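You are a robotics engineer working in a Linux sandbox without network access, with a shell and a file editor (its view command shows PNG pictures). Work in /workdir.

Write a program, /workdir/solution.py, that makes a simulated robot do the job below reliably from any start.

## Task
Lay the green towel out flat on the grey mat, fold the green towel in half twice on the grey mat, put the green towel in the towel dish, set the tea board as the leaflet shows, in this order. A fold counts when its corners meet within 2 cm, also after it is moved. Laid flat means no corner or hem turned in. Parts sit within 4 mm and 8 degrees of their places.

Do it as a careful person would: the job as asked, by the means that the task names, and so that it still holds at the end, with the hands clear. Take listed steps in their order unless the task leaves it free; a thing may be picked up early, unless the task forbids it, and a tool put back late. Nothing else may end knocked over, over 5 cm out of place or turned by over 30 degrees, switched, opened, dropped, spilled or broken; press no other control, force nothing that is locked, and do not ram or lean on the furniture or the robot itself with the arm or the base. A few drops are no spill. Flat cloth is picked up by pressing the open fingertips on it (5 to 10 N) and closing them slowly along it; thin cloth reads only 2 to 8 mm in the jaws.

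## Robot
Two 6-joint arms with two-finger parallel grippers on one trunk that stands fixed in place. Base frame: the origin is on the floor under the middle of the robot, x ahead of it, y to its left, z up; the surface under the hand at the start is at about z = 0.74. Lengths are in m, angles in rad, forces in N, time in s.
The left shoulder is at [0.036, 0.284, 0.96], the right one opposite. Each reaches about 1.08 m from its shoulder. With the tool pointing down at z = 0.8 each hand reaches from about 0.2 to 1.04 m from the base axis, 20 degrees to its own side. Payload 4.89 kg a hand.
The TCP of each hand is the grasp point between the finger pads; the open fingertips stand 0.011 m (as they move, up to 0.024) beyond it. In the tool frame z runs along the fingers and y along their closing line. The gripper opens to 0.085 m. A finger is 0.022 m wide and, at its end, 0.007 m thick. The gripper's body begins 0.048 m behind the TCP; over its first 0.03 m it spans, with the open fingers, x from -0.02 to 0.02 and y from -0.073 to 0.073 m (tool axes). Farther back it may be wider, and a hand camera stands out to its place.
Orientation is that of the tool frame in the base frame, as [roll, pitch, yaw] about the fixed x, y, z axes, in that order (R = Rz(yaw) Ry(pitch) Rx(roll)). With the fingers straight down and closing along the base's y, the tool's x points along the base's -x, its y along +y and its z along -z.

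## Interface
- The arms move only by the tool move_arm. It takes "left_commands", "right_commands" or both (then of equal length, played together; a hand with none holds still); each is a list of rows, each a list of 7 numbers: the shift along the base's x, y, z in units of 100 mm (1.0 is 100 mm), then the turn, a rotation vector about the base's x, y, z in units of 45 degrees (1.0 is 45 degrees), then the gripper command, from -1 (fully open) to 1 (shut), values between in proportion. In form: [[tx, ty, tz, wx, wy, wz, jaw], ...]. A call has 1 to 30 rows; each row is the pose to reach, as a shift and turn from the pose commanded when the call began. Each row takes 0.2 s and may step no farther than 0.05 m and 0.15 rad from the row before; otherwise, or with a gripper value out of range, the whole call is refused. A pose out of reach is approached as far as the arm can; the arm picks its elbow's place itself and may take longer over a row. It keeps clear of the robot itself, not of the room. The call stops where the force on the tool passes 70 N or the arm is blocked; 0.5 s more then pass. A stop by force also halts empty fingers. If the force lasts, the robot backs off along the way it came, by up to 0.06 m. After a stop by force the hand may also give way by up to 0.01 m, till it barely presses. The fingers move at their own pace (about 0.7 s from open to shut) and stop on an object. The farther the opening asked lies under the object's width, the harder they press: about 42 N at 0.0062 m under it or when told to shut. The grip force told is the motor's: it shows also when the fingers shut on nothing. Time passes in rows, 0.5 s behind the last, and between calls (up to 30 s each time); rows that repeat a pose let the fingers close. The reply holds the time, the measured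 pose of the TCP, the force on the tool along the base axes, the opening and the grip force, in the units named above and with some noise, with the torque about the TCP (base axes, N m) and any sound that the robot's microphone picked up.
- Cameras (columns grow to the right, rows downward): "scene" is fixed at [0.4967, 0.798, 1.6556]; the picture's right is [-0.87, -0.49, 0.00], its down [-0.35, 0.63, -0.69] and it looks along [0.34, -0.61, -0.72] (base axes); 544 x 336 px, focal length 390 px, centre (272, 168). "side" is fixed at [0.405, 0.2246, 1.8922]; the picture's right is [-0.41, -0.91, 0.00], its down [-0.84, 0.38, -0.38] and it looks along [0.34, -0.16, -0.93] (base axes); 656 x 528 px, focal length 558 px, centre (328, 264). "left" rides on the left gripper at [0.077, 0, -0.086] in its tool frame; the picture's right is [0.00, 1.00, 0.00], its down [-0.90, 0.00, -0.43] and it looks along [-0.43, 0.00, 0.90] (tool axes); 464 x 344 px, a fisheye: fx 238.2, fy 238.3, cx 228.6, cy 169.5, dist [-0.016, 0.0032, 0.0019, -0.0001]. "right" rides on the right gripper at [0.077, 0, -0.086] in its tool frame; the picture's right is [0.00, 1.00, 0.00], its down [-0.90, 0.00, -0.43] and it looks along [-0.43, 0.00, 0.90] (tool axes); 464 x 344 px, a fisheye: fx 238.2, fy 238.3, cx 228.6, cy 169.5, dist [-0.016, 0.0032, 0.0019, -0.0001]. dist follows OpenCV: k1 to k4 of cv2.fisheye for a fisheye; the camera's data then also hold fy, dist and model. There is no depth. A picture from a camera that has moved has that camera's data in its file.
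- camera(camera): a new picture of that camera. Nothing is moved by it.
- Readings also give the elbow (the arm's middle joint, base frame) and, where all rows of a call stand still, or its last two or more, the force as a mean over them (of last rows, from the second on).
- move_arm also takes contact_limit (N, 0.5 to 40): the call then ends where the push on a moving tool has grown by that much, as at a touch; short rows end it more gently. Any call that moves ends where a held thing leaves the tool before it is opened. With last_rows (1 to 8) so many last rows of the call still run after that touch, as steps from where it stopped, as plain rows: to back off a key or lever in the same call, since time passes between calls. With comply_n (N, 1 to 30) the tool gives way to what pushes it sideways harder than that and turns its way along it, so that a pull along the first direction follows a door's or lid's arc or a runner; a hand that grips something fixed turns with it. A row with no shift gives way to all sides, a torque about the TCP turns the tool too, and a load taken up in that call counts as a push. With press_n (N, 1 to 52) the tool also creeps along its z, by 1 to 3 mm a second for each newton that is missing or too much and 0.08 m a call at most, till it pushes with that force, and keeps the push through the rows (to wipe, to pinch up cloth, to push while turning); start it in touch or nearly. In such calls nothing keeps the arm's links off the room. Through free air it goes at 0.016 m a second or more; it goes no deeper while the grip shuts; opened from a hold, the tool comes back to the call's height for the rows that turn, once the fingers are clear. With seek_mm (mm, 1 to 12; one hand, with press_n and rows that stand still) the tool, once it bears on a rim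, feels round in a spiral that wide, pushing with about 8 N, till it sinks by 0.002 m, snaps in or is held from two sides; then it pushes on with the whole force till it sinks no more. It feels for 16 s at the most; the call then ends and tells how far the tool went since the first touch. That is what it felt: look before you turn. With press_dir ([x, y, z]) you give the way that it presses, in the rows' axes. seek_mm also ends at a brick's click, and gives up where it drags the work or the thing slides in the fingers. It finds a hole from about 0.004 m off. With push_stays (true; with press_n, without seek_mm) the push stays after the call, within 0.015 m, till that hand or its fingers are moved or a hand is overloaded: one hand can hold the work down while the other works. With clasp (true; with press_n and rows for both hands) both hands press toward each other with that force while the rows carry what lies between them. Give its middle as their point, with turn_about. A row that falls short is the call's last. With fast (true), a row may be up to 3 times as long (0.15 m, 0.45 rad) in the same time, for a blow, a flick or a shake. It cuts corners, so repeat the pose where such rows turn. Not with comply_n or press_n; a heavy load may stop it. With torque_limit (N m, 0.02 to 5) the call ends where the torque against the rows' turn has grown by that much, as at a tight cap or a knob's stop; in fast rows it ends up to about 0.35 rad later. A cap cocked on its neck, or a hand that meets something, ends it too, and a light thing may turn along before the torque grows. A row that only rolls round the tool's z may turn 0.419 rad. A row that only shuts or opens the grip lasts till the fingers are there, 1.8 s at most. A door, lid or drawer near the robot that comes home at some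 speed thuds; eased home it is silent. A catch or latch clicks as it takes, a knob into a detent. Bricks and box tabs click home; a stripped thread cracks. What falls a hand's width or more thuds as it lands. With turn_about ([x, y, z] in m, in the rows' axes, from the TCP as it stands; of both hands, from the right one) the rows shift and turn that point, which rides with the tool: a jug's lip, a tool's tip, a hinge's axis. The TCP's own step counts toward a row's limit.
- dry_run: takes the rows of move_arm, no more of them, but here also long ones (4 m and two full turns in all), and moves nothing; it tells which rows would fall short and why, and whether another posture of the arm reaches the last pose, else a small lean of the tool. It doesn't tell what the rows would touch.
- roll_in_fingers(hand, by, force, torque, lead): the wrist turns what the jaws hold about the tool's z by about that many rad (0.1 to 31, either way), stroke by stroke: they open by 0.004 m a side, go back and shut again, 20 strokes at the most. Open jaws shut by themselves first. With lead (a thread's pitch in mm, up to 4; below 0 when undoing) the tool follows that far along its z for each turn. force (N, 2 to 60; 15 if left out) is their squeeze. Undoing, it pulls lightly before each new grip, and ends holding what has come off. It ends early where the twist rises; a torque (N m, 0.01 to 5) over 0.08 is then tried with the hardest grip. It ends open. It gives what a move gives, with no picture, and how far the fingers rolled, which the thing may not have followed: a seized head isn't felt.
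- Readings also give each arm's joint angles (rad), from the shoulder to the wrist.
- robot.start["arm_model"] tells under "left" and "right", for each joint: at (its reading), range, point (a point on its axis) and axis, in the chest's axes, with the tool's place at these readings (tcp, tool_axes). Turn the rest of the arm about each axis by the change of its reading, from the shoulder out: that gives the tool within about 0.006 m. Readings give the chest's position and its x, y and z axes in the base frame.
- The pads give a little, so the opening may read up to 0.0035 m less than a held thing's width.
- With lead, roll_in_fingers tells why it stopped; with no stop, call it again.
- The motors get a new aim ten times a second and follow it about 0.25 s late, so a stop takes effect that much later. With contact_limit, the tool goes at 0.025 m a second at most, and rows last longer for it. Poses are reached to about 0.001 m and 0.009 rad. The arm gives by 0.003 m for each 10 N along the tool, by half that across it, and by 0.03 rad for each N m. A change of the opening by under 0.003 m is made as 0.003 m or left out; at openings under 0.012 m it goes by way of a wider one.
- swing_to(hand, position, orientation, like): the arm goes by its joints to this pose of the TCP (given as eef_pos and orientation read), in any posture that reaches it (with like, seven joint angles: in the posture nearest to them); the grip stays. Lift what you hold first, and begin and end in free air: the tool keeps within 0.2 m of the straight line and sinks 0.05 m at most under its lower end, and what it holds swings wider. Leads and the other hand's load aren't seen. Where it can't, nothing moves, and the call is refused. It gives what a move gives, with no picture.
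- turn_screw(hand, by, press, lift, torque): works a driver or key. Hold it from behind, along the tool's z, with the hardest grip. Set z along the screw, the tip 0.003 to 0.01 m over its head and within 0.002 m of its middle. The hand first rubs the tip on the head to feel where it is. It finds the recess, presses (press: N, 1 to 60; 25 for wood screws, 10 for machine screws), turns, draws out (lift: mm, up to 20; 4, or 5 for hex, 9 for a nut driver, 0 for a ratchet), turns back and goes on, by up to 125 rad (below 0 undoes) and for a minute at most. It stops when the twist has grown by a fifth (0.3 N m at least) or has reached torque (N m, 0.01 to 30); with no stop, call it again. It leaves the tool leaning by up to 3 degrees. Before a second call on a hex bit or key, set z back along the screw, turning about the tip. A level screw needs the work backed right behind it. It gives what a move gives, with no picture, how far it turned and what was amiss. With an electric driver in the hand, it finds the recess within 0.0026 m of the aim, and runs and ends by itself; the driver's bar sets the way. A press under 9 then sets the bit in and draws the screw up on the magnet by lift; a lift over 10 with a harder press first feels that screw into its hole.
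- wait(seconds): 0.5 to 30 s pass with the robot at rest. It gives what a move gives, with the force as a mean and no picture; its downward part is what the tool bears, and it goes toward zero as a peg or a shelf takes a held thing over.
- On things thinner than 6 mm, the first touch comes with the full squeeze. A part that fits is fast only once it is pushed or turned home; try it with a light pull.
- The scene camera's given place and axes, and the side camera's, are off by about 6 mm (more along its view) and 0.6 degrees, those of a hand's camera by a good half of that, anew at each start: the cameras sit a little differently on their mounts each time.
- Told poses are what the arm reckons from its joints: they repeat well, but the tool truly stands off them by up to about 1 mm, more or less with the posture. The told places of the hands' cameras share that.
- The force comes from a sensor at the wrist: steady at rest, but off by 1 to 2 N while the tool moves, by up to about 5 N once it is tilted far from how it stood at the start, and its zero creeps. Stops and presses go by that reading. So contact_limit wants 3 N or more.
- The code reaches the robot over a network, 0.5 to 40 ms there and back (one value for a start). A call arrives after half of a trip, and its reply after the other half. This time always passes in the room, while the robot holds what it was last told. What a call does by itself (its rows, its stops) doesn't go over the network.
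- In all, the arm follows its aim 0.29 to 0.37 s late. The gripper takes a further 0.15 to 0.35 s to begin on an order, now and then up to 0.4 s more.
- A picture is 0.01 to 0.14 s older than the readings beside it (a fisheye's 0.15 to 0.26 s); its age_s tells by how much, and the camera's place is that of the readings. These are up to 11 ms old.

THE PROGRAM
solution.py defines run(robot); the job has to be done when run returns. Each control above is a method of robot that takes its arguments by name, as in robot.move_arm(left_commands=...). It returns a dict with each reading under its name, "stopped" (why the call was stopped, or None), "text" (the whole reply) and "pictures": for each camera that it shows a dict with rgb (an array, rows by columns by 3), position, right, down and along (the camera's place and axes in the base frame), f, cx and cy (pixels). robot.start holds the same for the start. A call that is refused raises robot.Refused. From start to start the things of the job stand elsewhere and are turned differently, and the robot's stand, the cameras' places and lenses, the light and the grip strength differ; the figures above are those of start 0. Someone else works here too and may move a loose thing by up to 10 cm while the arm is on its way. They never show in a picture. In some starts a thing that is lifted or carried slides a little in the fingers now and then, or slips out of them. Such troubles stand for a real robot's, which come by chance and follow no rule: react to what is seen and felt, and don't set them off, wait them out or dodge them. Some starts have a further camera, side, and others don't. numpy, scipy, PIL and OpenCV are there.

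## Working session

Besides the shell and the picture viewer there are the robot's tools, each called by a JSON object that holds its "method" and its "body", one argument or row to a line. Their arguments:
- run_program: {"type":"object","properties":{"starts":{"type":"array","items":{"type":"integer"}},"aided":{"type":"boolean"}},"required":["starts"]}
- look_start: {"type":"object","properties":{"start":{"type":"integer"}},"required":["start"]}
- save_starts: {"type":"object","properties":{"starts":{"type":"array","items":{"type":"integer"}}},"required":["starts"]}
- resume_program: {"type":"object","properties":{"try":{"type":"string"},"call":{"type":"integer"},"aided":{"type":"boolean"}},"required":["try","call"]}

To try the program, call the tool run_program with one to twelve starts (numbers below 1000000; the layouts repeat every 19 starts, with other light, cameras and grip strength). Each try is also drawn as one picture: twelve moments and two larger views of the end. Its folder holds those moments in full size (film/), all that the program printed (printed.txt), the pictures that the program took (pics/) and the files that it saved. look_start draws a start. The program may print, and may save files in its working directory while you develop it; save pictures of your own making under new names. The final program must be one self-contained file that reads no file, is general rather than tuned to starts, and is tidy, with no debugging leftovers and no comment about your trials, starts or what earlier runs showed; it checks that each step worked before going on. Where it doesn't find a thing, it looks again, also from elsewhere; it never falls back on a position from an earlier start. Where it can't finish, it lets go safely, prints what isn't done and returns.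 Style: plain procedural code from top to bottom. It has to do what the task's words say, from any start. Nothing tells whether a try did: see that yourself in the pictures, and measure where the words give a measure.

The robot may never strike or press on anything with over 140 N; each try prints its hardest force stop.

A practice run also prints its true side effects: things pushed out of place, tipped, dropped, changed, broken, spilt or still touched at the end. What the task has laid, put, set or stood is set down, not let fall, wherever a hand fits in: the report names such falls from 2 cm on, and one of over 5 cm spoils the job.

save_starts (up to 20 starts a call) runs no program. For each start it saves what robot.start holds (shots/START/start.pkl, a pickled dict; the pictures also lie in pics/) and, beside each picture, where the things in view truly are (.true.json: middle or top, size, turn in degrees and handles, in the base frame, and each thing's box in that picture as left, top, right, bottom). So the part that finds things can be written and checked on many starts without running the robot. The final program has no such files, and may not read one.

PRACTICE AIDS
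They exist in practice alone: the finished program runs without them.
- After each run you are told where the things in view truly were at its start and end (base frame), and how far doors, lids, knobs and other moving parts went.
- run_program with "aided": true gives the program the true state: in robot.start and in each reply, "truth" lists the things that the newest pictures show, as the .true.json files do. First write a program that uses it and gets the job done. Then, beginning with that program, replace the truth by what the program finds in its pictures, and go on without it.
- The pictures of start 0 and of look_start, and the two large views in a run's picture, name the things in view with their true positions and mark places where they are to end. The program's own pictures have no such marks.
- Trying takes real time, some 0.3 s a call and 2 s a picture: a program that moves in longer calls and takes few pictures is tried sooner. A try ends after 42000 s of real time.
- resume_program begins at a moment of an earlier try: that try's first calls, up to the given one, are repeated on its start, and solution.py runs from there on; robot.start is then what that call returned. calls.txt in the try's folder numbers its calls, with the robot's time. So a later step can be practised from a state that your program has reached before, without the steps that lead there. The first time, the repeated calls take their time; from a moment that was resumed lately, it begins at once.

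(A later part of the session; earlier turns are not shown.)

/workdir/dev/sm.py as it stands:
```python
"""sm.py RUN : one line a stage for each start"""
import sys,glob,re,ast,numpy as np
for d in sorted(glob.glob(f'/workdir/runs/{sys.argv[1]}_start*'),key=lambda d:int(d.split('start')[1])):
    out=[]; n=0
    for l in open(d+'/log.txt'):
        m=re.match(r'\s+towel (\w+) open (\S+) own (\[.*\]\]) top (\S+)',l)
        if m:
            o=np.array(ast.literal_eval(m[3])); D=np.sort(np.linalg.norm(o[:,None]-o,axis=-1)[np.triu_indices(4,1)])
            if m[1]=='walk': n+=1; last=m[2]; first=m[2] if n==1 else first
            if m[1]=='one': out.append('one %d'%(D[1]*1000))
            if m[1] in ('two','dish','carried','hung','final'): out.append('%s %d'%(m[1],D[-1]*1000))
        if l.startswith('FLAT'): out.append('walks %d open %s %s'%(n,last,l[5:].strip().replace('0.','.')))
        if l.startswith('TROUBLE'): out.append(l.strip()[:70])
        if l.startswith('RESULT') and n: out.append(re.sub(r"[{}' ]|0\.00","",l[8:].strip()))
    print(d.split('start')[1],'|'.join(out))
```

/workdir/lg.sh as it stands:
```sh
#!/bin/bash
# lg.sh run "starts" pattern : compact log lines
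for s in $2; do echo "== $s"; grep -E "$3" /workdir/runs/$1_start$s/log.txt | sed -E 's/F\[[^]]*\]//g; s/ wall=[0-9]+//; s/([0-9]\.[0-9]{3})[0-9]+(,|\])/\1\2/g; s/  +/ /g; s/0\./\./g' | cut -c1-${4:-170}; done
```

{"method": "run_program", "body": {
  "starts": [1,3,4,5,6,7,8,9,12,13],
  "aided": true
}}

```text
start 1: the program ran to its end; ended at 71 s after 34 calls; force stops 0; side effects: none; picture: runs/060_start1/film.png
truly, at the start (base frame, m): green towel middle [0.935, -0.209, 0.76], its own corners [[0.973, -0.142, 0.741], [1.008, -0.274, 0.741], [0.902, -0.201, 0.791], [0.902, -0.085, 0.741]], 28% lying open; grey mat top [0.81, 0.37, 0.741], turned -90.0 degrees; towel dish top [0.885, 0.027, 0.744], turned -90.0 degrees; tea board middle [0.672, 0.113, 0.751], turned 94.0 degrees; clay teapot middle [0.734, -0.101, 0.766], turned -88.0 degrees; tea strainer middle [0.711, -0.262, 0.759], turned -79.0 degrees; teapot lid middle [0.781, -0.259, 0.756], turned -95.0 degrees; tasting cup middle [0.64, -0.066, 0.757], turned 58.0 degrees; tasting cup middle [0.653, -0.192, 0.757], turned -93.0 degrees; tasting cup middle [0.624, -0.267, 0.757], turned 140.0 degrees; leaflet middle [0.57, -0.447, 0.873], turned 0.0 degrees; brown sugar jar middle [0.605, -0.605, 0.807], turned 0.0 degrees; syrup stand middle [0.77, -0.65, 0.764], turned 0.0 degrees; honey jar middle [0.935, -0.605, 0.807], turned 0.0 degrees; pump collar middle [0.495, -0.63, 0.755], turned 0.0 degrees
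truly, at the end (base frame, m): green towel middle [0.849, -0.162, 0.755], its own corners [[0.875, -0.124, 0.741], [0.938, -0.267, 0.741], [0.858, -0.119, 0.741], [0.84, -0.119, 0.742]], 30% lying open; grey mat top [0.81, 0.37, 0.741], turned -90.0 degrees; towel dish top [0.885, 0.027, 0.744], turned -90.0 degrees; tea board middle [0.672, 0.113, 0.751], turned 94.0 degrees; clay teapot middle [0.734, -0.101, 0.766], turned -88.0 degrees; tea strainer middle [0.711, -0.262, 0.759], turned -79.0 degrees; teapot lid middle [0.781, -0.259, 0.756], turned -95.0 degrees; tasting cup middle [0.64, -0.066, 0.757], turned 58.0 degrees; tasting cup middle [0.653, -0.192, 0.757], turned -93.0 degrees; tasting cup middle [0.624, -0.267, 0.757], turned 140.0 degrees
trouble the towel fell

start 3: the program ran to its end; ended at 374 s after 175 calls; force stops 0; side effects: none; picture: runs/060_start3/film.png
truly, at the start (base frame, m): green towel middle [0.945, -0.203, 0.764], its own corners [[0.981, -0.145, 0.762], [1.006, -0.266, 0.741], [0.917, -0.206, 0.796], [0.934, -0.113, 0.741]], 25% lying open; grey mat top [0.81, 0.37, 0.741], turned -90.0 degrees; towel dish top [0.885, 0.027, 0.744], turned -90.0 degrees; tea board middle [0.668, 0.039, 0.75], turned -86.0 degrees; clay teapot middle [0.71, -0.15, 0.766], turned -102.0 degrees; tea strainer middle [0.72, -0.275, 0.759], turned 125.0 degrees; teapot lid middle [0.804, -0.28, 0.756], turned -96.0 degrees; tasting cup middle [0.625, -0.101, 0.757], turned -92.0 degrees; tasting cup middle [0.619, -0.171, 0.757], turned -87.0 degrees; tasting cup middle [0.635, -0.269, 0.757], turned -79.0 degrees; leaflet middle [0.57, -0.447, 0.873], turned 0.0 degrees; brown sugar jar middle [0.605, -0.605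, 0.807], turned 0.0 degrees; towel dish middle [0.885, 0.027, 0.75], turned -90.0 degrees; syrup stand middle [0.77, -0.65, 0.764], turned 0.0 degrees; honey jar middle [0.935, -0.605, 0.807], turned 0.0 degrees; pump collar middle [0.495, -0.63, 0.755], turned 0.0 degrees
truly, at the end (base frame, m): green towel middle [0.861, 0.035, 0.756], its own corners [[0.799, -0.044, 0.749], [0.799, -0.042, 0.763], [0.811, -0.045, 0.762], [0.804, -0.035, 0.749]], 22% lying open; grey mat top [0.81, 0.37, 0.741], turned -90.0 degrees; towel dish top [0.88, 0.026, 0.744], turned -89.0 degrees; tea board middle [0.668, 0.039, 0.75], turned -86.0 degrees; clay teapot middle [0.71, -0.15, 0.766], turned -102.0 degrees; tea strainer middle [0.72, -0.275, 0.759], turned 125.0 degrees; teapot lid middle [0.804, -0.28, 0.756], turned -96.0 degrees; tasting cup middle [0.625, -0.101, 0.757], turned -92.0 degrees; tasting cup middle [0.619, -0.171, 0.757], turned -87.0 degrees; tasting cup middle [0.635, -0.269, 0.757], turned -79.0 degrees; towel dish middle [0.88, 0.026, 0.75], turned -89.0 degrees; leaflet middle [1.149, -0.102, 0.873], turned -88.0 degrees

start 4: the program ran to its end; ended at 347 s after 165 calls; force stops 0; side effects: none; picture: runs/060_start4/film.png
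truly, at the start (base frame, m): green towel middle [0.939, -0.207, 0.761], its own corners [[0.978, -0.145, 0.741], [1.016, -0.274, 0.741], [0.872, -0.194, 0.767], [0.874, -0.116, 0.741]], 26% lying open; grey mat top [0.81, 0.37, 0.741], turned -90.0 degrees; towel dish top [0.885, 0.027, 0.744], turned -90.0 degrees; tea board middle [0.676, 0.118, 0.751], turned -179.0 degrees; clay teapot middle [0.705, -0.164, 0.766], turned -89.0 degrees; tea strainer middle [0.696, -0.266, 0.759], turned -53.0 degrees; teapot lid middle [0.778, -0.276, 0.756], turned -174.0 degrees; tasting cup middle [0.666, -0.065, 0.757], turned -114.0 degrees; tasting cup middle [0.618, -0.191, 0.757], turned -73.0 degrees; tasting cup middle [0.618, -0.295, 0.757], turned -125.0 degrees; pump barrel middle [0.436, -0.755, 0.814], turned 0.0 degrees; pump collar middle [0.495, -0.63, 0.755], turned 0.0 degrees; brown sugar jar middle [0.605, -0.605, 0.807], turned 0.0 degrees; pump plunger middle [0.548, -0.755, 0.785], turned 0.0 degrees; leaflet middle [0.57, -0.446, 0.873], turned 0.0 degrees; parts drainer middle [0.52, -0.755, 0.764], turned 0.0 degrees
truly, at the end (base frame, m): green towel middle [0.88, 0.021, 0.752], its own corners [[0.81, -0.055, 0.769], [0.809, -0.053, 0.754], [0.808, -0.044, 0.756], [0.818, -0.054, 0.759]], 24% lying open; grey mat top [0.81, 0.37, 0.741], turned -90.0 degrees; towel dish top [0.885, 0.027, 0.744], turned -90.0 degrees; tea board middle [0.676, 0.118, 0.751], turned -179.0 degrees; clay teapot middle [0.705, -0.164, 0.766], turned -89.0 degrees; tea strainer middle [0.696, -0.266, 0.759], turned -53.0 degrees; teapot lid middle [0.778, -0.276, 0.756], turned -174.0 degrees; tasting cup middle [0.666, -0.065, 0.757], turned -114.0 degrees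; tasting cup middle [0.618, -0.191, 0.757], turned -73.0 degrees; tasting cup middle [0.618, -0.295, 0.757], turned -125.0 degrees; towel dish middle [0.885, 0.027, 0.75], turned -90.0 degrees; leaflet middle [1.196, -0.021, 0.873], turned -92.0 degrees

start 5: the program ran to its end; ended at 368 s after 176 calls; force stops 0; side effects: none; picture: runs/060_start5/film.png
truly, at the start (base frame, m): green towel middle [0.935, -0.214, 0.759], its own corners [[0.974, -0.144, 0.741], [0.998, -0.277, 0.741], [0.902, -0.192, 0.776], [0.895, -0.11, 0.741]], 26% lying open; grey mat top [0.81, 0.37, 0.741], turned -90.0 degrees; towel dish top [0.885, 0.027, 0.744], turned -90.0 degrees; tea board middle [0.676, 0.031, 0.75], turned -82.0 degrees; clay teapot middle [0.726, -0.144, 0.766], turned 94.0 degrees; tea strainer middle [0.732, -0.299, 0.759], turned 3.0 degrees; teapot lid middle [0.779, -0.237, 0.756], turned -95.0 degrees; tasting cup middle [0.651, -0.119, 0.757], turned -86.0 degrees; tasting cup middle [0.622, -0.186, 0.757], turned -79.0 degrees; tasting cup middle [0.648, -0.269, 0.757], turned -10.0 degrees; leaflet middle [0.57, -0.447, 0.873], turned 0.0 degrees; brown sugar jar middle [0.605, -0.605, 0.807], turned 0.0 degrees
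truly, at the end (base frame, m): green towel middle [0.878, 0.022, 0.754], its own corners [[0.806, -0.042, 0.747], [0.816, -0.042, 0.745], [0.816, -0.044, 0.756], [0.804, -0.047, 0.756]], 22% lying open; grey mat top [0.81, 0.37, 0.741], turned -90.0 degrees; towel dish top [0.885, 0.027, 0.744], turned -90.0 degrees; tea board middle [0.676, 0.031, 0.75], turned -82.0 degrees; clay teapot middle [0.726, -0.144, 0.766], turned 94.0 degrees; tea strainer middle [0.732, -0.299, 0.759], turned 3.0 degrees; teapot lid middle [0.779, -0.237, 0.756], turned -95.0 degrees; tasting cup middle [0.651, -0.119, 0.757], turned -86.0 degrees; tasting cup middle [0.622, -0.186, 0.757], turned -79.0 degrees; tasting cup middle [0.648, -0.269, 0.757], turned -10.0 degrees; towel dish middle [0.885, 0.027, 0.75], turned -90.0 degrees; leaflet middle [1.17, -0.025, 0.873], turned -88.0 degrees

start 6: the program ran to its end; ended at 271 s after 138 calls; force stops 0; side effects: tea cloth is still touched; picture: runs/060_start6/film.png
truly, at the start (base frame, m): green towel middle [0.919, -0.318, 0.76], its own corners [[0.963, -0.247, 0.741], [0.989, -0.376, 0.741], [0.889, -0.307, 0.781], [0.885, -0.214, 0.741]], 26% lying open; grey mat top [0.81, 0.27, 0.741], turned -90.0 degrees; towel dish top [0.885, -0.073, 0.744], turned -90.0 degrees; tea board middle [0.666, -0.048, 0.75], turned -106.0 degrees; clay teapot middle [0.742, -0.265, 0.766], turned -26.0 degrees; tea strainer middle [0.716, -0.382, 0.759], turned -162.0 degrees; teapot lid middle [0.785, -0.356, 0.756], turned -94.0 degrees; tasting cup middle [0.634, -0.205, 0.757], turned -9.0 degrees; tasting cup middle [0.625, -0.331, 0.757], turned -89.0 degrees; tasting cup middle [0.627, -0.394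, 0.757], turned -4.0 degrees; leaflet middle [0.57, -0.546, 0.873], turned 0.0 degrees; brown sugar jar middle [0.605, -0.705, 0.807], turned 0.0 degrees; towel dish middle [0.885, -0.073, 0.75], turned -90.0 degrees
truly, at the end (base frame, m): green towel middle [0.709, 0.249, 0.751], its own corners [[0.642, 0.388, 0.744], [0.635, 0.399, 0.742], [0.632, 0.096, 0.742], [0.633, 0.115, 0.744]], 44% lying open; grey mat top [0.81, 0.27, 0.741], turned -90.0 degrees; towel dish top [0.885, -0.073, 0.744], turned -90.0 degrees; tea board middle [0.666, -0.048, 0.75], turned -106.0 degrees; clay teapot middle [0.742, -0.265, 0.766], turned -26.0 degrees; tea strainer middle [0.716, -0.382, 0.759], turned -162.0 degrees; teapot lid middle [0.785, -0.356, 0.756], turned -94.0 degrees; tasting cup middle [0.634, -0.205, 0.757], turned -9.0 degrees; tasting cup middle [0.625, -0.331, 0.757], turned -89.0 degrees; tasting cup middle [0.627, -0.394, 0.757], turned -4.0 degrees; red staff t-shirt middle [0.786, 0.594, 0.786], its own corners (two of the hem, then the upper outer ends) [[0.829, 0.692, 0.742], [0.811, 0.66, 0.741], [0.747, 0.69, 0.77], [0.761, 0.69, 0.744]], the middle of its top edge [0.764, 0.535, 0.818], 12% lying open; towel dish middle [0.885, -0.073, 0.75], turned -90.0 degrees
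trouble the folded towel's middle line could not be pinched

start 7: the program ran to its end; ended at 290 s after 144 calls; force stops 0; side effects: tea cloth is still touched; picture: runs/060_start7/film.png
truly, at the start (base frame, m): green towel middle [0.939, -0.115, 0.761], its own corners [[0.97, -0.043, 0.741], [1.022, -0.169, 0.741], [0.902, -0.136, 0.789], [0.889, -0.007, 0.741]], 31% lying open; grey mat top [0.81, 0.47, 0.741], turned -90.0 degrees; towel dish top [0.885, 0.127, 0.744], turned -90.0 degrees; tea board middle [0.656, 0.155, 0.75], turned -98.0 degrees; clay teapot middle [0.738, -0.051, 0.766], turned -70.0 degrees; tea strainer middle [0.709, -0.165, 0.759], turned -95.0 degrees; teapot lid middle [0.771, -0.174, 0.756], turned -93.0 degrees; tasting cup middle [0.645, 0.01, 0.757], turned -102.0 degrees; tasting cup middle [0.617, -0.105, 0.757], turned 25.0 degrees; tasting cup middle [0.64, -0.188, 0.757], turned 108.0 degrees; leaflet middle [0.57, -0.347, 0.873], turned 0.0 degrees; brown sugar jar middle [0.605, -0.505, 0.807], turned 0.0 degrees; towel dish middle [0.885, 0.127, 0.75], turned -90.0 degrees; syrup stand middle [0.77, -0.55, 0.764], turned 0.0 degrees
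truly, at the end (base frame, m): green towel middle [0.705, 0.464, 0.743], its own corners [[0.632, 0.612, 0.744], [0.63, 0.624, 0.743], [0.635, 0.307, 0.742], [0.63, 0.308, 0.744]], 52% lying open; grey mat top [0.81, 0.47, 0.741], turned -90.0 degrees; towel dish top [0.885, 0.127, 0.744], turned -90.0 degrees; tea board middle [0.656, 0.155, 0.75], turned -98.0 degrees; clay teapot middle [0.738, -0.051, 0.766], turned -70.0 degrees; tea strainer middle [0.709, -0.165, 0.759], turned -95.0 degrees; teapot lid middle [0.771, -0.174, 0.756], turned -93.0 degrees; tasting cup middle [0.645, 0.01, 0.757], turned -102.0 degrees; tasting cup middle [0.617, -0.105, 0.757], turned 25.0 degrees; tasting cup middle [0.64, -0.188, 0.757], turned 108.0 degrees; red staff t-shirt middle [0.787, 0.793, 0.786], its own corners (two of the hem, then the upper outer ends) [[0.829, 0.892, 0.742], [0.811, 0.86, 0.741], [0.747, 0.89, 0.77], [0.761, 0.89, 0.744]], the middle of its top edge [0.765, 0.735, 0.818], 12% lying open; towel dish middle [0.885, 0.127, 0.75], turned -90.0 degrees
trouble a place is out of the right arm's reach

start 8: the program ran to its end; ended at 237 s after 123 calls; force stops 0; side effects: none; picture: runs/060_start8/film.png
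truly, at the start (base frame, m): green towel middle [0.936, -0.315, 0.76], its own corners [[0.973, -0.251, 0.741], [1.013, -0.382, 0.741], [0.925, -0.319, 0.785], [0.909, -0.203, 0.742]], 25% lying open; grey mat top [0.81, 0.27, 0.741], turned -90.0 degrees; towel dish top [0.885, -0.073, 0.744], turned -90.0 degrees; tea board middle [0.652, -0.04, 0.75], turned 97.0 degrees; clay teapot middle [0.702, -0.227, 0.766], turned -98.0 degrees; tea strainer middle [0.684, -0.373, 0.759], turned -75.0 degrees; teapot lid middle [0.789, -0.361, 0.756], turned -102.0 degrees; tasting cup middle [0.613, -0.198, 0.757], turned 180.0 degrees; tasting cup middle [0.611, -0.284, 0.757], turned 61.0 degrees; tasting cup middle [0.617, -0.379, 0.757], turned -81.0 degrees; leaflet middle [0.57, -0.547, 0.873], turned 0.0 degrees; brown sugar jar middle [0.605, -0.705, 0.807], turned 0.0 degrees; towel dish middle [0.885, -0.073, 0.75], turned -90.0 degrees; honey jar middle [0.935, -0.705, 0.807], turned 0.0 degrees; syrup stand middle [0.77, -0.75, 0.764], turned 0.0 degrees
truly, at the end (base frame, m): green towel middle [0.792, 0.247, 0.745], its own corners [[0.936, 0.398, 0.746], [0.623, 0.373, 0.742], [0.638, 0.139, 0.751], [0.928, 0.12, 0.742]], 86% lying open; grey mat top [0.81, 0.27, 0.741], turned -90.0 degrees; towel dish top [0.885, -0.073, 0.744], turned -90.0 degrees; tea board middle [0.652, -0.04, 0.75], turned 97.0 degrees; clay teapot middle [0.702, -0.227, 0.766], turned -98.0 degrees; tea strainer middle [0.684, -0.373, 0.759], turned -75.0 degrees; teapot lid middle [0.789, -0.361, 0.756], turned -102.0 degrees; tasting cup middle [0.613, -0.198, 0.757], turned 180.0 degrees; tasting cup middle [0.611, -0.284, 0.757], turned 61.0 degrees; tasting cup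 middle [0.617, -0.379, 0.757], turned -81.0 degrees; towel dish middle [0.885, -0.073, 0.75], turned -90.0 degrees; red staff t-shirt middle [0.786, 0.593, 0.786], its own corners (two of the hem, then the upper outer ends) [[0.829, 0.692, 0.742], [0.811, 0.66, 0.741], [0.747, 0.69, 0.77], [0.761, 0.69, 0.744]], the middle of its top edge [0.765, 0.535, 0.818], 12% lying open

start 9: the program ran to its end; ended at 358 s after 181 calls; force stops 0; side effects: none; picture: runs/060_start9/film.png
truly, at the start (base frame, m): green towel middle [0.942, -0.167, 0.76], its own corners [[0.982, -0.095, 0.741], [1.015, -0.229, 0.741], [0.896, -0.156, 0.774], [0.918, -0.053, 0.741]], 31% lying open; grey mat top [0.81, 0.42, 0.741], turned -90.0 degrees; towel dish top [0.885, 0.077, 0.744], turned -90.0 degrees; tea board middle [0.673, 0.078, 0.75], turned -86.0 degrees; clay teapot middle [0.71, -0.089, 0.766], turned -94.0 degrees; tea strainer middle [0.78, -0.117, 0.759], turned -93.0 degrees; teapot lid middle [0.772, -0.206, 0.756], turned -91.0 degrees; tasting cup middle [0.613, -0.057, 0.757], turned -89.0 degrees; tasting cup middle [0.621, -0.156, 0.757], turned -79.0 degrees; tasting cup middle [0.632, -0.249, 0.757], turned -26.0 degrees; leaflet middle [0.57, -0.397, 0.873], turned 0.0 degrees; towel dish middle [0.885, 0.077, 0.75], turned -90.0 degrees; brown sugar jar middle [0.605, -0.555, 0.807], turned 0.0 degrees
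truly, at the end (base frame, m): green towel middle [0.682, 0.342, 0.754], its own corners [[0.565, 0.381, 0.741], [0.569, 0.328, 0.749], [0.625, 0.234, 0.744], [0.646, 0.243, 0.744]], 34% lying open; grey mat top [0.81, 0.42, 0.741], turned -90.0 degrees; towel dish top [0.885, 0.077, 0.744], turned -90.0 degrees; tea board middle [0.673, 0.078, 0.75], turned -86.0 degrees; clay teapot middle [0.71, -0.089, 0.766], turned -94.0 degrees; tea strainer middle [0.78, -0.117, 0.759], turned -93.0 degrees; teapot lid middle [0.772, -0.206, 0.756], turned -91.0 degrees; tasting cup middle [0.613, -0.057, 0.757], turned -89.0 degrees; tasting cup middle [0.621, -0.156, 0.757], turned -79.0 degrees; tasting cup middle [0.632, -0.249, 0.757], turned -26.0 degrees; towel dish middle [0.885, 0.077, 0.75], turned -90.0 degrees

start 12: the program ran to its end; ended at 364 s after 179 calls; force stops 0; side effects: none; picture: runs/060_start12/film.png
truly, at the start (base frame, m): green towel middle [0.932, -0.106, 0.761], its own corners [[0.981, -0.043, 0.741], [1.011, -0.173, 0.743], [0.91, -0.126, 0.792], [0.903, 0.003, 0.742]], 30% lying open; grey mat top [0.81, 0.47, 0.741], turned -90.0 degrees; towel dish top [0.885, 0.127, 0.744], turned -90.0 degrees; tea board middle [0.666, 0.113, 0.75], turned -93.0 degrees; clay teapot middle [0.733, -0.051, 0.766], turned -96.0 degrees; tea strainer middle [0.716, -0.174, 0.759], turned 15.0 degrees; teapot lid middle [0.794, -0.188, 0.756], turned -88.0 degrees; tasting cup middle [0.625, -0.02, 0.757], turned 85.0 degrees; tasting cup middle [0.649, -0.096, 0.757], turned -89.0 degrees; tasting cup middle [0.629, -0.174, 0.757], turned -87.0 degrees; leaflet middle [0.57, -0.347, 0.873], turned 0.0 degrees; brown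 sugar jar middle [0.605, -0.505, 0.807], turned 0.0 degrees; towel dish middle [0.885, 0.127, 0.75], turned -90.0 degrees; syrup stand middle [0.77, -0.55, 0.764], turned 0.0 degrees; honey jar middle [0.935, -0.505, 0.807], turned 0.0 degrees
truly, at the end (base frame, m): green towel middle [0.879, 0.131, 0.756], its own corners [[0.805, 0.059, 0.763], [0.806, 0.053, 0.762], [0.814, 0.048, 0.753], [0.866, 0.147, 0.745]], 24% lying open; grey mat top [0.81, 0.47, 0.741], turned -90.0 degrees; towel dish top [0.885, 0.127, 0.744], turned -90.0 degrees; tea board middle [0.666, 0.113, 0.75], turned -93.0 degrees; clay teapot middle [0.733, -0.051, 0.766], turned -96.0 degrees; tea strainer middle [0.716, -0.174, 0.759], turned 15.0 degrees; teapot lid middle [0.794, -0.188, 0.756], turned -88.0 degrees; tasting cup middle [0.625, -0.02, 0.757], turned 85.0 degrees; tasting cup middle [0.649, -0.096, 0.757], turned -89.0 degrees; tasting cup middle [0.629, -0.174, 0.757], turned -87.0 degrees; towel dish middle [0.885, 0.127, 0.75], turned -90.0 degrees; leaflet middle [1.202, 0.004, 0.873], turned -92.0 degrees

start 13: the program ran to its end; ended at 66 s after 33 calls; force stops 0; side effects: none; picture: runs/060_start13/film.png
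truly, at the start (base frame, m): green towel middle [0.919, -0.218, 0.76], its own corners [[0.963, -0.148, 0.741], [0.989, -0.276, 0.741], [0.889, -0.207, 0.781], [0.885, -0.114, 0.741]], 26% lying open; grey mat top [0.81, 0.37, 0.741], turned -90.0 degrees; towel dish top [0.885, 0.027, 0.744], turned -90.0 degrees; tea board middle [0.661, 0.048, 0.75], turned -90.0 degrees; clay teapot middle [0.718, -0.145, 0.766], turned -89.0 degrees; tea strainer middle [0.703, -0.285, 0.759], turned 113.0 degrees; teapot lid middle [0.796, -0.277, 0.756], turned -92.0 degrees; tasting cup middle [0.638, -0.139, 0.757], turned -81.0 degrees; tasting cup middle [0.641, -0.209, 0.757], turned -88.0 degrees; tasting cup middle [0.635, -0.282, 0.757], turned 4.0 degrees; leaflet middle [0.57, -0.447, 0.873], turned 0.0 degrees; towel dish middle [0.885, 0.027, 0.75], turned -90.0 degrees; brown sugar jar middle [0.605, -0.605, 0.807], turned 0.0 degrees
truly, at the end (base frame, m): green towel middle [0.861, -0.148, 0.764], its own corners [[0.854, -0.194, 0.741], [0.919, -0.186, 0.741], [0.732, -0.16, 0.741], [0.904, -0.09, 0.741]], 24% lying open; grey mat top [0.81, 0.37, 0.741], turned -90.0 degrees; towel dish top [0.885, 0.027, 0.744], turned -90.0 degrees; tea board middle [0.661, 0.048, 0.75], turned -90.0 degrees; clay teapot middle [0.718, -0.145, 0.766], turned -89.0 degrees; tea strainer middle [0.703, -0.285, 0.759], turned 113.0 degrees; teapot lid middle [0.796, -0.277, 0.756], turned -92.0 degrees; tasting cup middle [0.638, -0.139, 0.757], turned -81.0 degrees; tasting cup middle [0.641, -0.209, 0.757], turned -88.0 degrees; tasting cup middle [0.635, -0.282, 0.757], turned 4.0 degrees
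trouble the towel fell
```

```bash
cd /workdir && python3 dev/sm.py 060; ./lg.sh 060 "1 13" 'heap|share|RESULT|TIP|flick|STOP|TROU' 150; ./lg.sh 060 "7" 'INF' 400
```

```text
1 TROUBLE the towel fell
3 walks 6 open 0.98 .313 .308 blunt .008 [-.027 -.037  .   ] .03|l:28,r:23|hung 317|one 6|l:23,r:28|hung 37|two 17|l:53,r:69|carried 14|carried 14|dish 17
4 walks 6 open 0.96 .307 .311 blunt .007 [-.025  .     .   ] .02|l:19,r:24|hung 318|one 5|l:19,r:48|hung 38|two 26|l:32,r:65|carried 20|carried 20|dish 17
5 walks 7 open 1.0 .312 .311 blunt .008 [-.021 -.03   .   ] .02|l:24,r:24|hung 317|one 5|l:2,r:36|hung 15|two 15|l:48,r:76|carried 10|carried 10|dish 17
6 walks 6 open 0.98 .309 .308 blunt .008 [-.028 -.021  .   ] -.0|l:24,r:28|hung 316|one 2|l:24,r:0.0|TROUBLE the folded towel's middle line could not be pinched
7 walks 8 open 1.0 .317 .316 blunt .008 [-.028 -.006  .   ] .0|l:28,r:2|hung 322|one 9|TROUBLE a place is out of the right arm's reach
8 walks 10 open 0.86 .310 .289 blunt .018 [-.018 -.019  .   ] .04
9 walks 6 open 1.0 .318 .313 blunt .006 [-.026 -.033  .   ] .02|l:29,r:23|hung 318|one 2|l:2,r:23|hung 185|two 160
12 walks 6 open 0.98 .311 .310 blunt .008 [-.027 -.031  .   ] .01|l:27,r:2|hung 319|one 5|l:2,r:15|hung 57|two 39|l:6,r:41|carried 143|carried 143|dish 112
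13 TROUBLE the towel fell
== 1
 towel heap open .28 own [[.973, -.142, .741], [1.008, -.274, .741], [.902, -.201, .791], [.902, -.085, .741]] top .805 spread .217 k7
heap [ .85777795 -.17058545 .741 ] .052952809179494846
 towel heap open .28 own [[.973, -.142, .741], [1.008, -.274, .741], [.902, -.201, .791], [.902, -.085, .741]] top .805 spread .217 k8
heap [ .86777795 -.15958545 .741 ] .01486606874731852
 share r -1.38 F7.0 rise.0 z.7441 lean.15
 share r -1.32 F7.0 rise.6 z.7439 lean.15
 share r -1.10 F5.9 rise1.2 z.7434 lean.16
 share r -.40 F6.8 rise1.8 z.7433 lean.15
RESULT {'r': .0013}
flicker t=58.4 stopped in row 8 (right hand): the held thing left the tool; | l [.509, .519, 1.121] w=.0851 | r [.849, -.140, 1.086] w=.0
TROUBLE the towel fell
== 13
 towel heap open .26 own [[.963, -.148, .741], [.989, -.276, .741], [.889, -.207, .781], [.885, -.114, .741]] top .803 spread .193 k7
heap [ .8455933 -.17630038 .741 ] .06407027391856544
 towel heap open .26 own [[.963, -.148, .741], [.989, -.276, .741], [.889, -.207, .781], [.885, -.114, .741]] top .803 spread .193 k8
heap [ .8435933 -.18430038 .741 ] .00824621125123533
 share r -1.30 F8.1 rise.0 z.7442 lean.24
 share r -.68 F6.9 rise.6 z.7437 lean.24
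 share r -.47 F6.8 rise1.0 z.7438 lean.24
RESULT {'r': .0011}
flicker t=54.2 stopped in row 11 (right hand): the held thing left the tool | l [.509, .520, 1.120] w=.0851 | r [.819, -.126, 1.139] w=.0
TROUBLE the towel fell
== 7
INFEASIBLE right [.616 .453 .77 ] {'end': [.511, .225, .781], 'wrist': [.427, .339, .87], 'spare': .009, 'bend': 1.486, 'roll': -.485, 'skew': .368}
```

```bash
cd /workdir && for s in 3 4 5 6 9 12; do echo "== $s"; sed -n '/^FLAT/,$p' runs/060_start$s/log.txt | grep -E 'towel (one|two|dish )|hem|share|RESULT|TWO|flick' | sed -E 's/F\[[^]]*\]//g; s/ wall=[0-9]+//; s/([0-9]\.[0-9]{4})[0-9]+/\1/g; s/  +/ /g; s/0\./\./g' | cut -c1-150; done
```

```text
== 3
 share l -.10 F5.9 rise.0 z.7428 lean.00 r .94 F6.8 rise.0 z.7451 lean.37
 share l -.18 F7.2 rise.1 z.7428 lean.00 r .14 F6.3 rise-.6 z.7451 lean.36
RESULT {'l': .0028, 'r': .0023}
 towel one open .51 own [[.628, .492, .742], [.626, .488, .746], [.629, .173, .743], [.632, .176, .742]] top .752 spread .319 k25
 hem -.0004 .006
 hem .006 .0126
 hem .0126 .0188
 share r 1.05 F6.1 rise.0 z.7479 lean.55
 share r .56 F8.2 rise-.6 z.7483 lean.55
 share r .86 F8.0 rise-.9 z.7481 lean.55
 share r .82 F6.9 rise-1.5 z.7478 lean.54
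 share r -.02 F7.8 rise-1.9 z.7478 lean.56
 share l .05 F7.8 rise.0 z.7431 lean.00
RESULT {'l': .0023, 'r': .0028}
 towel two open .24 own [[.624, .171, .746], [.63, .176, .75], [.641, .171, .743], [.631, .183, .745]] top .773 spread .017 k33
TWO [.159 .151 .01 ]
 share l 6.07 F-2.9 rise.0 z.7523 lean.00 r 4.17 F2.8 rise.0 z.7427 lean.01
 share l 1.98 F.3 rise.0 z.7480 lean.01 r 1.03 F6.0 rise.0 z.7411 lean.00
 share l .77 F1.2 rise.0 z.7448 lean.01 r 1.16 F5.4 rise-.6 z.7414 lean.00
 share l -.44 F1.6 rise.0 z.7431 lean.00 r .15 F5.1 rise-1.2 z.7408 lean.01
 share l -.47 F2.4 rise.0 z.7419 lean.00 r -.72 F3.7 rise-1.3 z.7408 lean.01
 share l -.84 F5.6 rise.0 z.7415 lean.00 r -1.25 F11.9 rise-.9 z.7409 lean.01
flicker t=344.3 stopped in row 9 (right hand): the held thing left the tool; | l [.6455, .3079, .7632] w=.0391 | r [.6467, .197, .7624] w=.0552
RESULT {'l': .0053, 'r': .0069}
 towel dish open .22 own [[.799, -.044, .749], [.799, -.042, .763], [.811, -.045, .762], [.804, -.035, .749]] top .785 spread .018 k41
== 4
 share l -.26 F7.4 rise.0 z.7424 lean.00 r -.53 F5.4 rise.0 z.7480 lean.52
RESULT {'l': .0019, 'r': .0024}
 towel one open .5 own [[.625, .525, .744], [.628, .211, .742], [.631, .207, .744], [.622, .524, .746]] top .752 spread .318 k25
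 hem .001 .0012
 share r -.04 F6.0 rise.0 z.7470 lean.55
 share l -.62 F6.9 rise.0 z.7431 lean.00
 share l .28 F6.9 rise.4 z.7431 lean.00
RESULT {'l': .0019, 'r': .0048}
 towel two open .26 own [[.627, .237, .749], [.626, .236, .743], [.626, .245, .742], [.645, .227, .744]] top .765 spread .026 k31
TWO [.163 .159 .01 ]
 share l -3.26 F2.9 rise.0 z.7420 lean.01 r .35 F7.4 rise.0 z.7416 lean.00
 share l -2.11 F6.0 rise.0 z.7418 lean.01 r .28 F7.5 rise-.2 z.7416 lean.00
 share l -1.75 F6.5 rise.6 z.7417 lean.01 r .38 F7.9 rise-.4 z.7416 lean.00
 share l -1.30 F4.8 rise1.2 z.7418 lean.01 r -.14 F7.5 rise-.6 z.7415 lean.01
 share l .74 F6.1 rise1.8 z.7414 lean.01 r -.84 F5.3 rise-.5 z.7415 lean.01
 share l 1.77 F6.4 rise1.4 z.7415 lean.01 r -.04 F6.8 rise-.0 z.7416 lean.01
flicker t=319.1 stopped in row 7 (left hand): the held thing left the tool; | l [.6438, .3709, .7613] w=.0569 | r [.6506, .2582, .7608] w=.0556
RESULT {'l': .0032, 'r': .0065}
 towel dish open .24 own [[.81, -.055, .769], [.809, -.053, .754], [.808, -.044, .756], [.818, -.054, .759]] top .776 spread .017 k39
== 5
 share l .20 F6.4 rise.0 z.7431 lean.00 r 1.00 F9.4 rise.0 z.7465 lean.41
 share l -.38 F6.3 rise-.1 z.7432 lean.01 r .42 F8.5 rise-.6 z.7464 lean.40
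RESULT {'l': .0024, 'r': .0024}
 towel one open .52 own [[.625, .5, .742], [.63, .188, .751], [.63, .183, .754], [.624, .496, .743]] top .754 spread .317 k26
 hem -.0002 .0054
 hem .0054 .0058
 share r .23 F8.0 rise.0 z.7479 lean.55
 share l -.01 F6.1 rise.0 z.7432 lean.00
RESULT {'l': .002, 'r': .0036}
 towel two open .26 own [[.625, .192, .744], [.628, .194, .742], [.64, .189, .742], [.63, .193, .746]] top .772 spread .015 k33
TWO [.16 .155 .018]
 share l 2.61 F-2.7 rise.0 z.7473 lean.00 r 1.23 F8.1 rise.0 z.7417 lean.00
 share l -1.23 F1.0 rise.0 z.7446 lean.01 r .05 F12.1 rise-.6 z.7416 lean.00
 share l -2.22 F2.6 rise.0 z.7429 lean.01 r -.23 F9.7 rise-.6 z.7417 lean.00
 share l -1.91 F3.8 rise.0 z.7426 lean.00 r -.60 F9.6 rise-.5 z.7415 lean.00
flicker t=333.3 stopped in row 4 (right hand): the held thing left the tool; | l [.6498, .3302, .7525] w=.0848 | r [.6432, .2124, .7528] w=.0844
 share l 4.23 F1.5 rise.6 z.7419 lean.00 r .95 F4.3 rise-.1 z.7416 lean.00
 share l 2.94 F3.8 rise.6 z.7416 lean.01 r .30 F12.3 rise-.7 z.7416 lean.00
RESULT {'l': .0048, 'r': .0076}
 towel dish open .22 own [[.806, -.042, .747], [.816, -.042, .745], [.816, -.044, .756], [.804, -.047, .756]] top .779 spread .017 k41
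== 6
 share l .63 F7.9 rise.0 z.7427 lean.01 r -.21 F6.7 rise.0 z.7430 lean.00
 share l -.28 F6.1 rise-.4 z.7428 lean.01 r .29 F7.1 rise.1 z.7430 lean.00
RESULT {'l': .0024, 'r': .0028}
 towel one open .5 own [[.628, .405, .743], [.63, .407, .742], [.624, .089, .742], [.623, .089, .744]] top .752 spread .318 k25
 hem -.0008 .0058
 hem .0058 .012
 hem .012 .0184
 share r -.53 F6.8 rise.0 z.7489 lean.55
 share l .32 F6.5 rise.0 z.7429 lean.00
flicker t=263.3 stopped in row 2 (right hand): the held thing left the tool; | l [.7684, .2471, .7665] w=.0308 | r [.6376, .248, .7672] w=.0288
RESULT {'l': .0024, 'r': .0}
== 9
 share l -.73 F6.8 rise.0 z.7428 lean.01 r -.72 F4.3 rise.0 z.7487 lean.61
 share l 1.12 F6.2 rise.4 z.7429 lean.01 r .94 F6.3 rise.4 z.7485 lean.60
 share l .30 F8.1 rise-.2 z.7428 lean.00 r .17 F6.1 rise-.1 z.7483 lean.60
flicker t=268.0 stopped in row 3 (left hand): the held thing left the tool; | l [.7826, .5288, .7665] w=.0317 | r [.7875, .243, .7665] w=.0259
RESULT {'l': .0029, 'r': .0023}
 towel one open .51 own [[.63, .545, .743], [.631, .229, .742], [.63, .227, .743], [.63, .544, .745]] top .748 spread .318 k34
 hem .0006 .0072
 hem .0072 .0138
 hem .0138 .0192
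 share r -1.01 F6.5 rise.0 z.7494 lean.62
 share r -.78 F6.3 rise.6 z.7488 lean.61
 share r -.68 F5.9 rise1.1 z.7488 lean.61
 share r -.99 F6.6 rise1.5 z.7483 lean.61
 share r -.47 F6.7 rise2.1 z.7481 lean.61
 share l -.05 F6.4 rise.0 z.7431 lean.00
RESULT {'l': .002, 'r': .0023}
 towel two open .34 own [[.565, .381, .741], [.569, .328, .749], [.625, .234, .744], [.646, .243, .744]] top .782 spread .160 k42
TWO [.197 .196 .047]
== 12
 share l -.70 F7.7 rise.0 z.7424 lean.00 r -.78 F1.2 rise.0 z.7493 lean.65
 share l .20 F7.7 rise.4 z.7424 lean.01 r -.85 F9.4 rise.5 z.7492 lean.63
 share l .56 F6.2 rise.3 z.7425 lean.01 r -1.08 F8.7 rise1.0 z.7489 lean.63
 share l .24 F7.8 rise-.0 z.7423 lean.00 r -.39 F8.5 rise1.6 z.7487 lean.64
RESULT {'l': .0027, 'r': .002}
 towel one open .52 own [[.625, .589, .743], [.628, .592, .742], [.635, .276, .743], [.639, .273, .744]] top .759 spread .319 k26
 hem .001 .001
 share r -1.06 F11.9 rise.0 z.7517 lean.78
 share r -1.34 F1.9 rise.6 z.7515 lean.77
 share r -1.32 F1.2 rise1.2 z.7512 lean.76
 share r -1.29 F1.0 rise1.8 z.7507 lean.77
 share r -1.39 F1.0 rise2.4 z.7505 lean.77
 share r -1.25 F1.5 rise3.0 z.7504 lean.77
 share l -.15 F8.5 rise.0 z.7429 lean.00
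RESULT {'l': .002, 'r': .0015}
 towel two open .26 own [[.622, .298, .744], [.624, .29, .742], [.647, .268, .742], [.63, .302, .742]] top .766 spread .039 k32
TWO [.161 .169 .016]
 share l -.20 F12.0 rise.0 z.7413 lean.00 r .03 F8.1 rise.0 z.7431 lean.12
flicker t=335.5 stopped in row 9 (left hand): the held thing left the tool; | l [.6467, .423, .7619] w=.0529 | r [.6537, .3088, .7646] w=.0467
RESULT {'l': .006, 'r': .0041}
 towel dish open .24 own [[.805, .059, .763], [.806, .053, .762], [.814, .048, .753], [.866, .147, .745]] top .778 spread .113 k40
```

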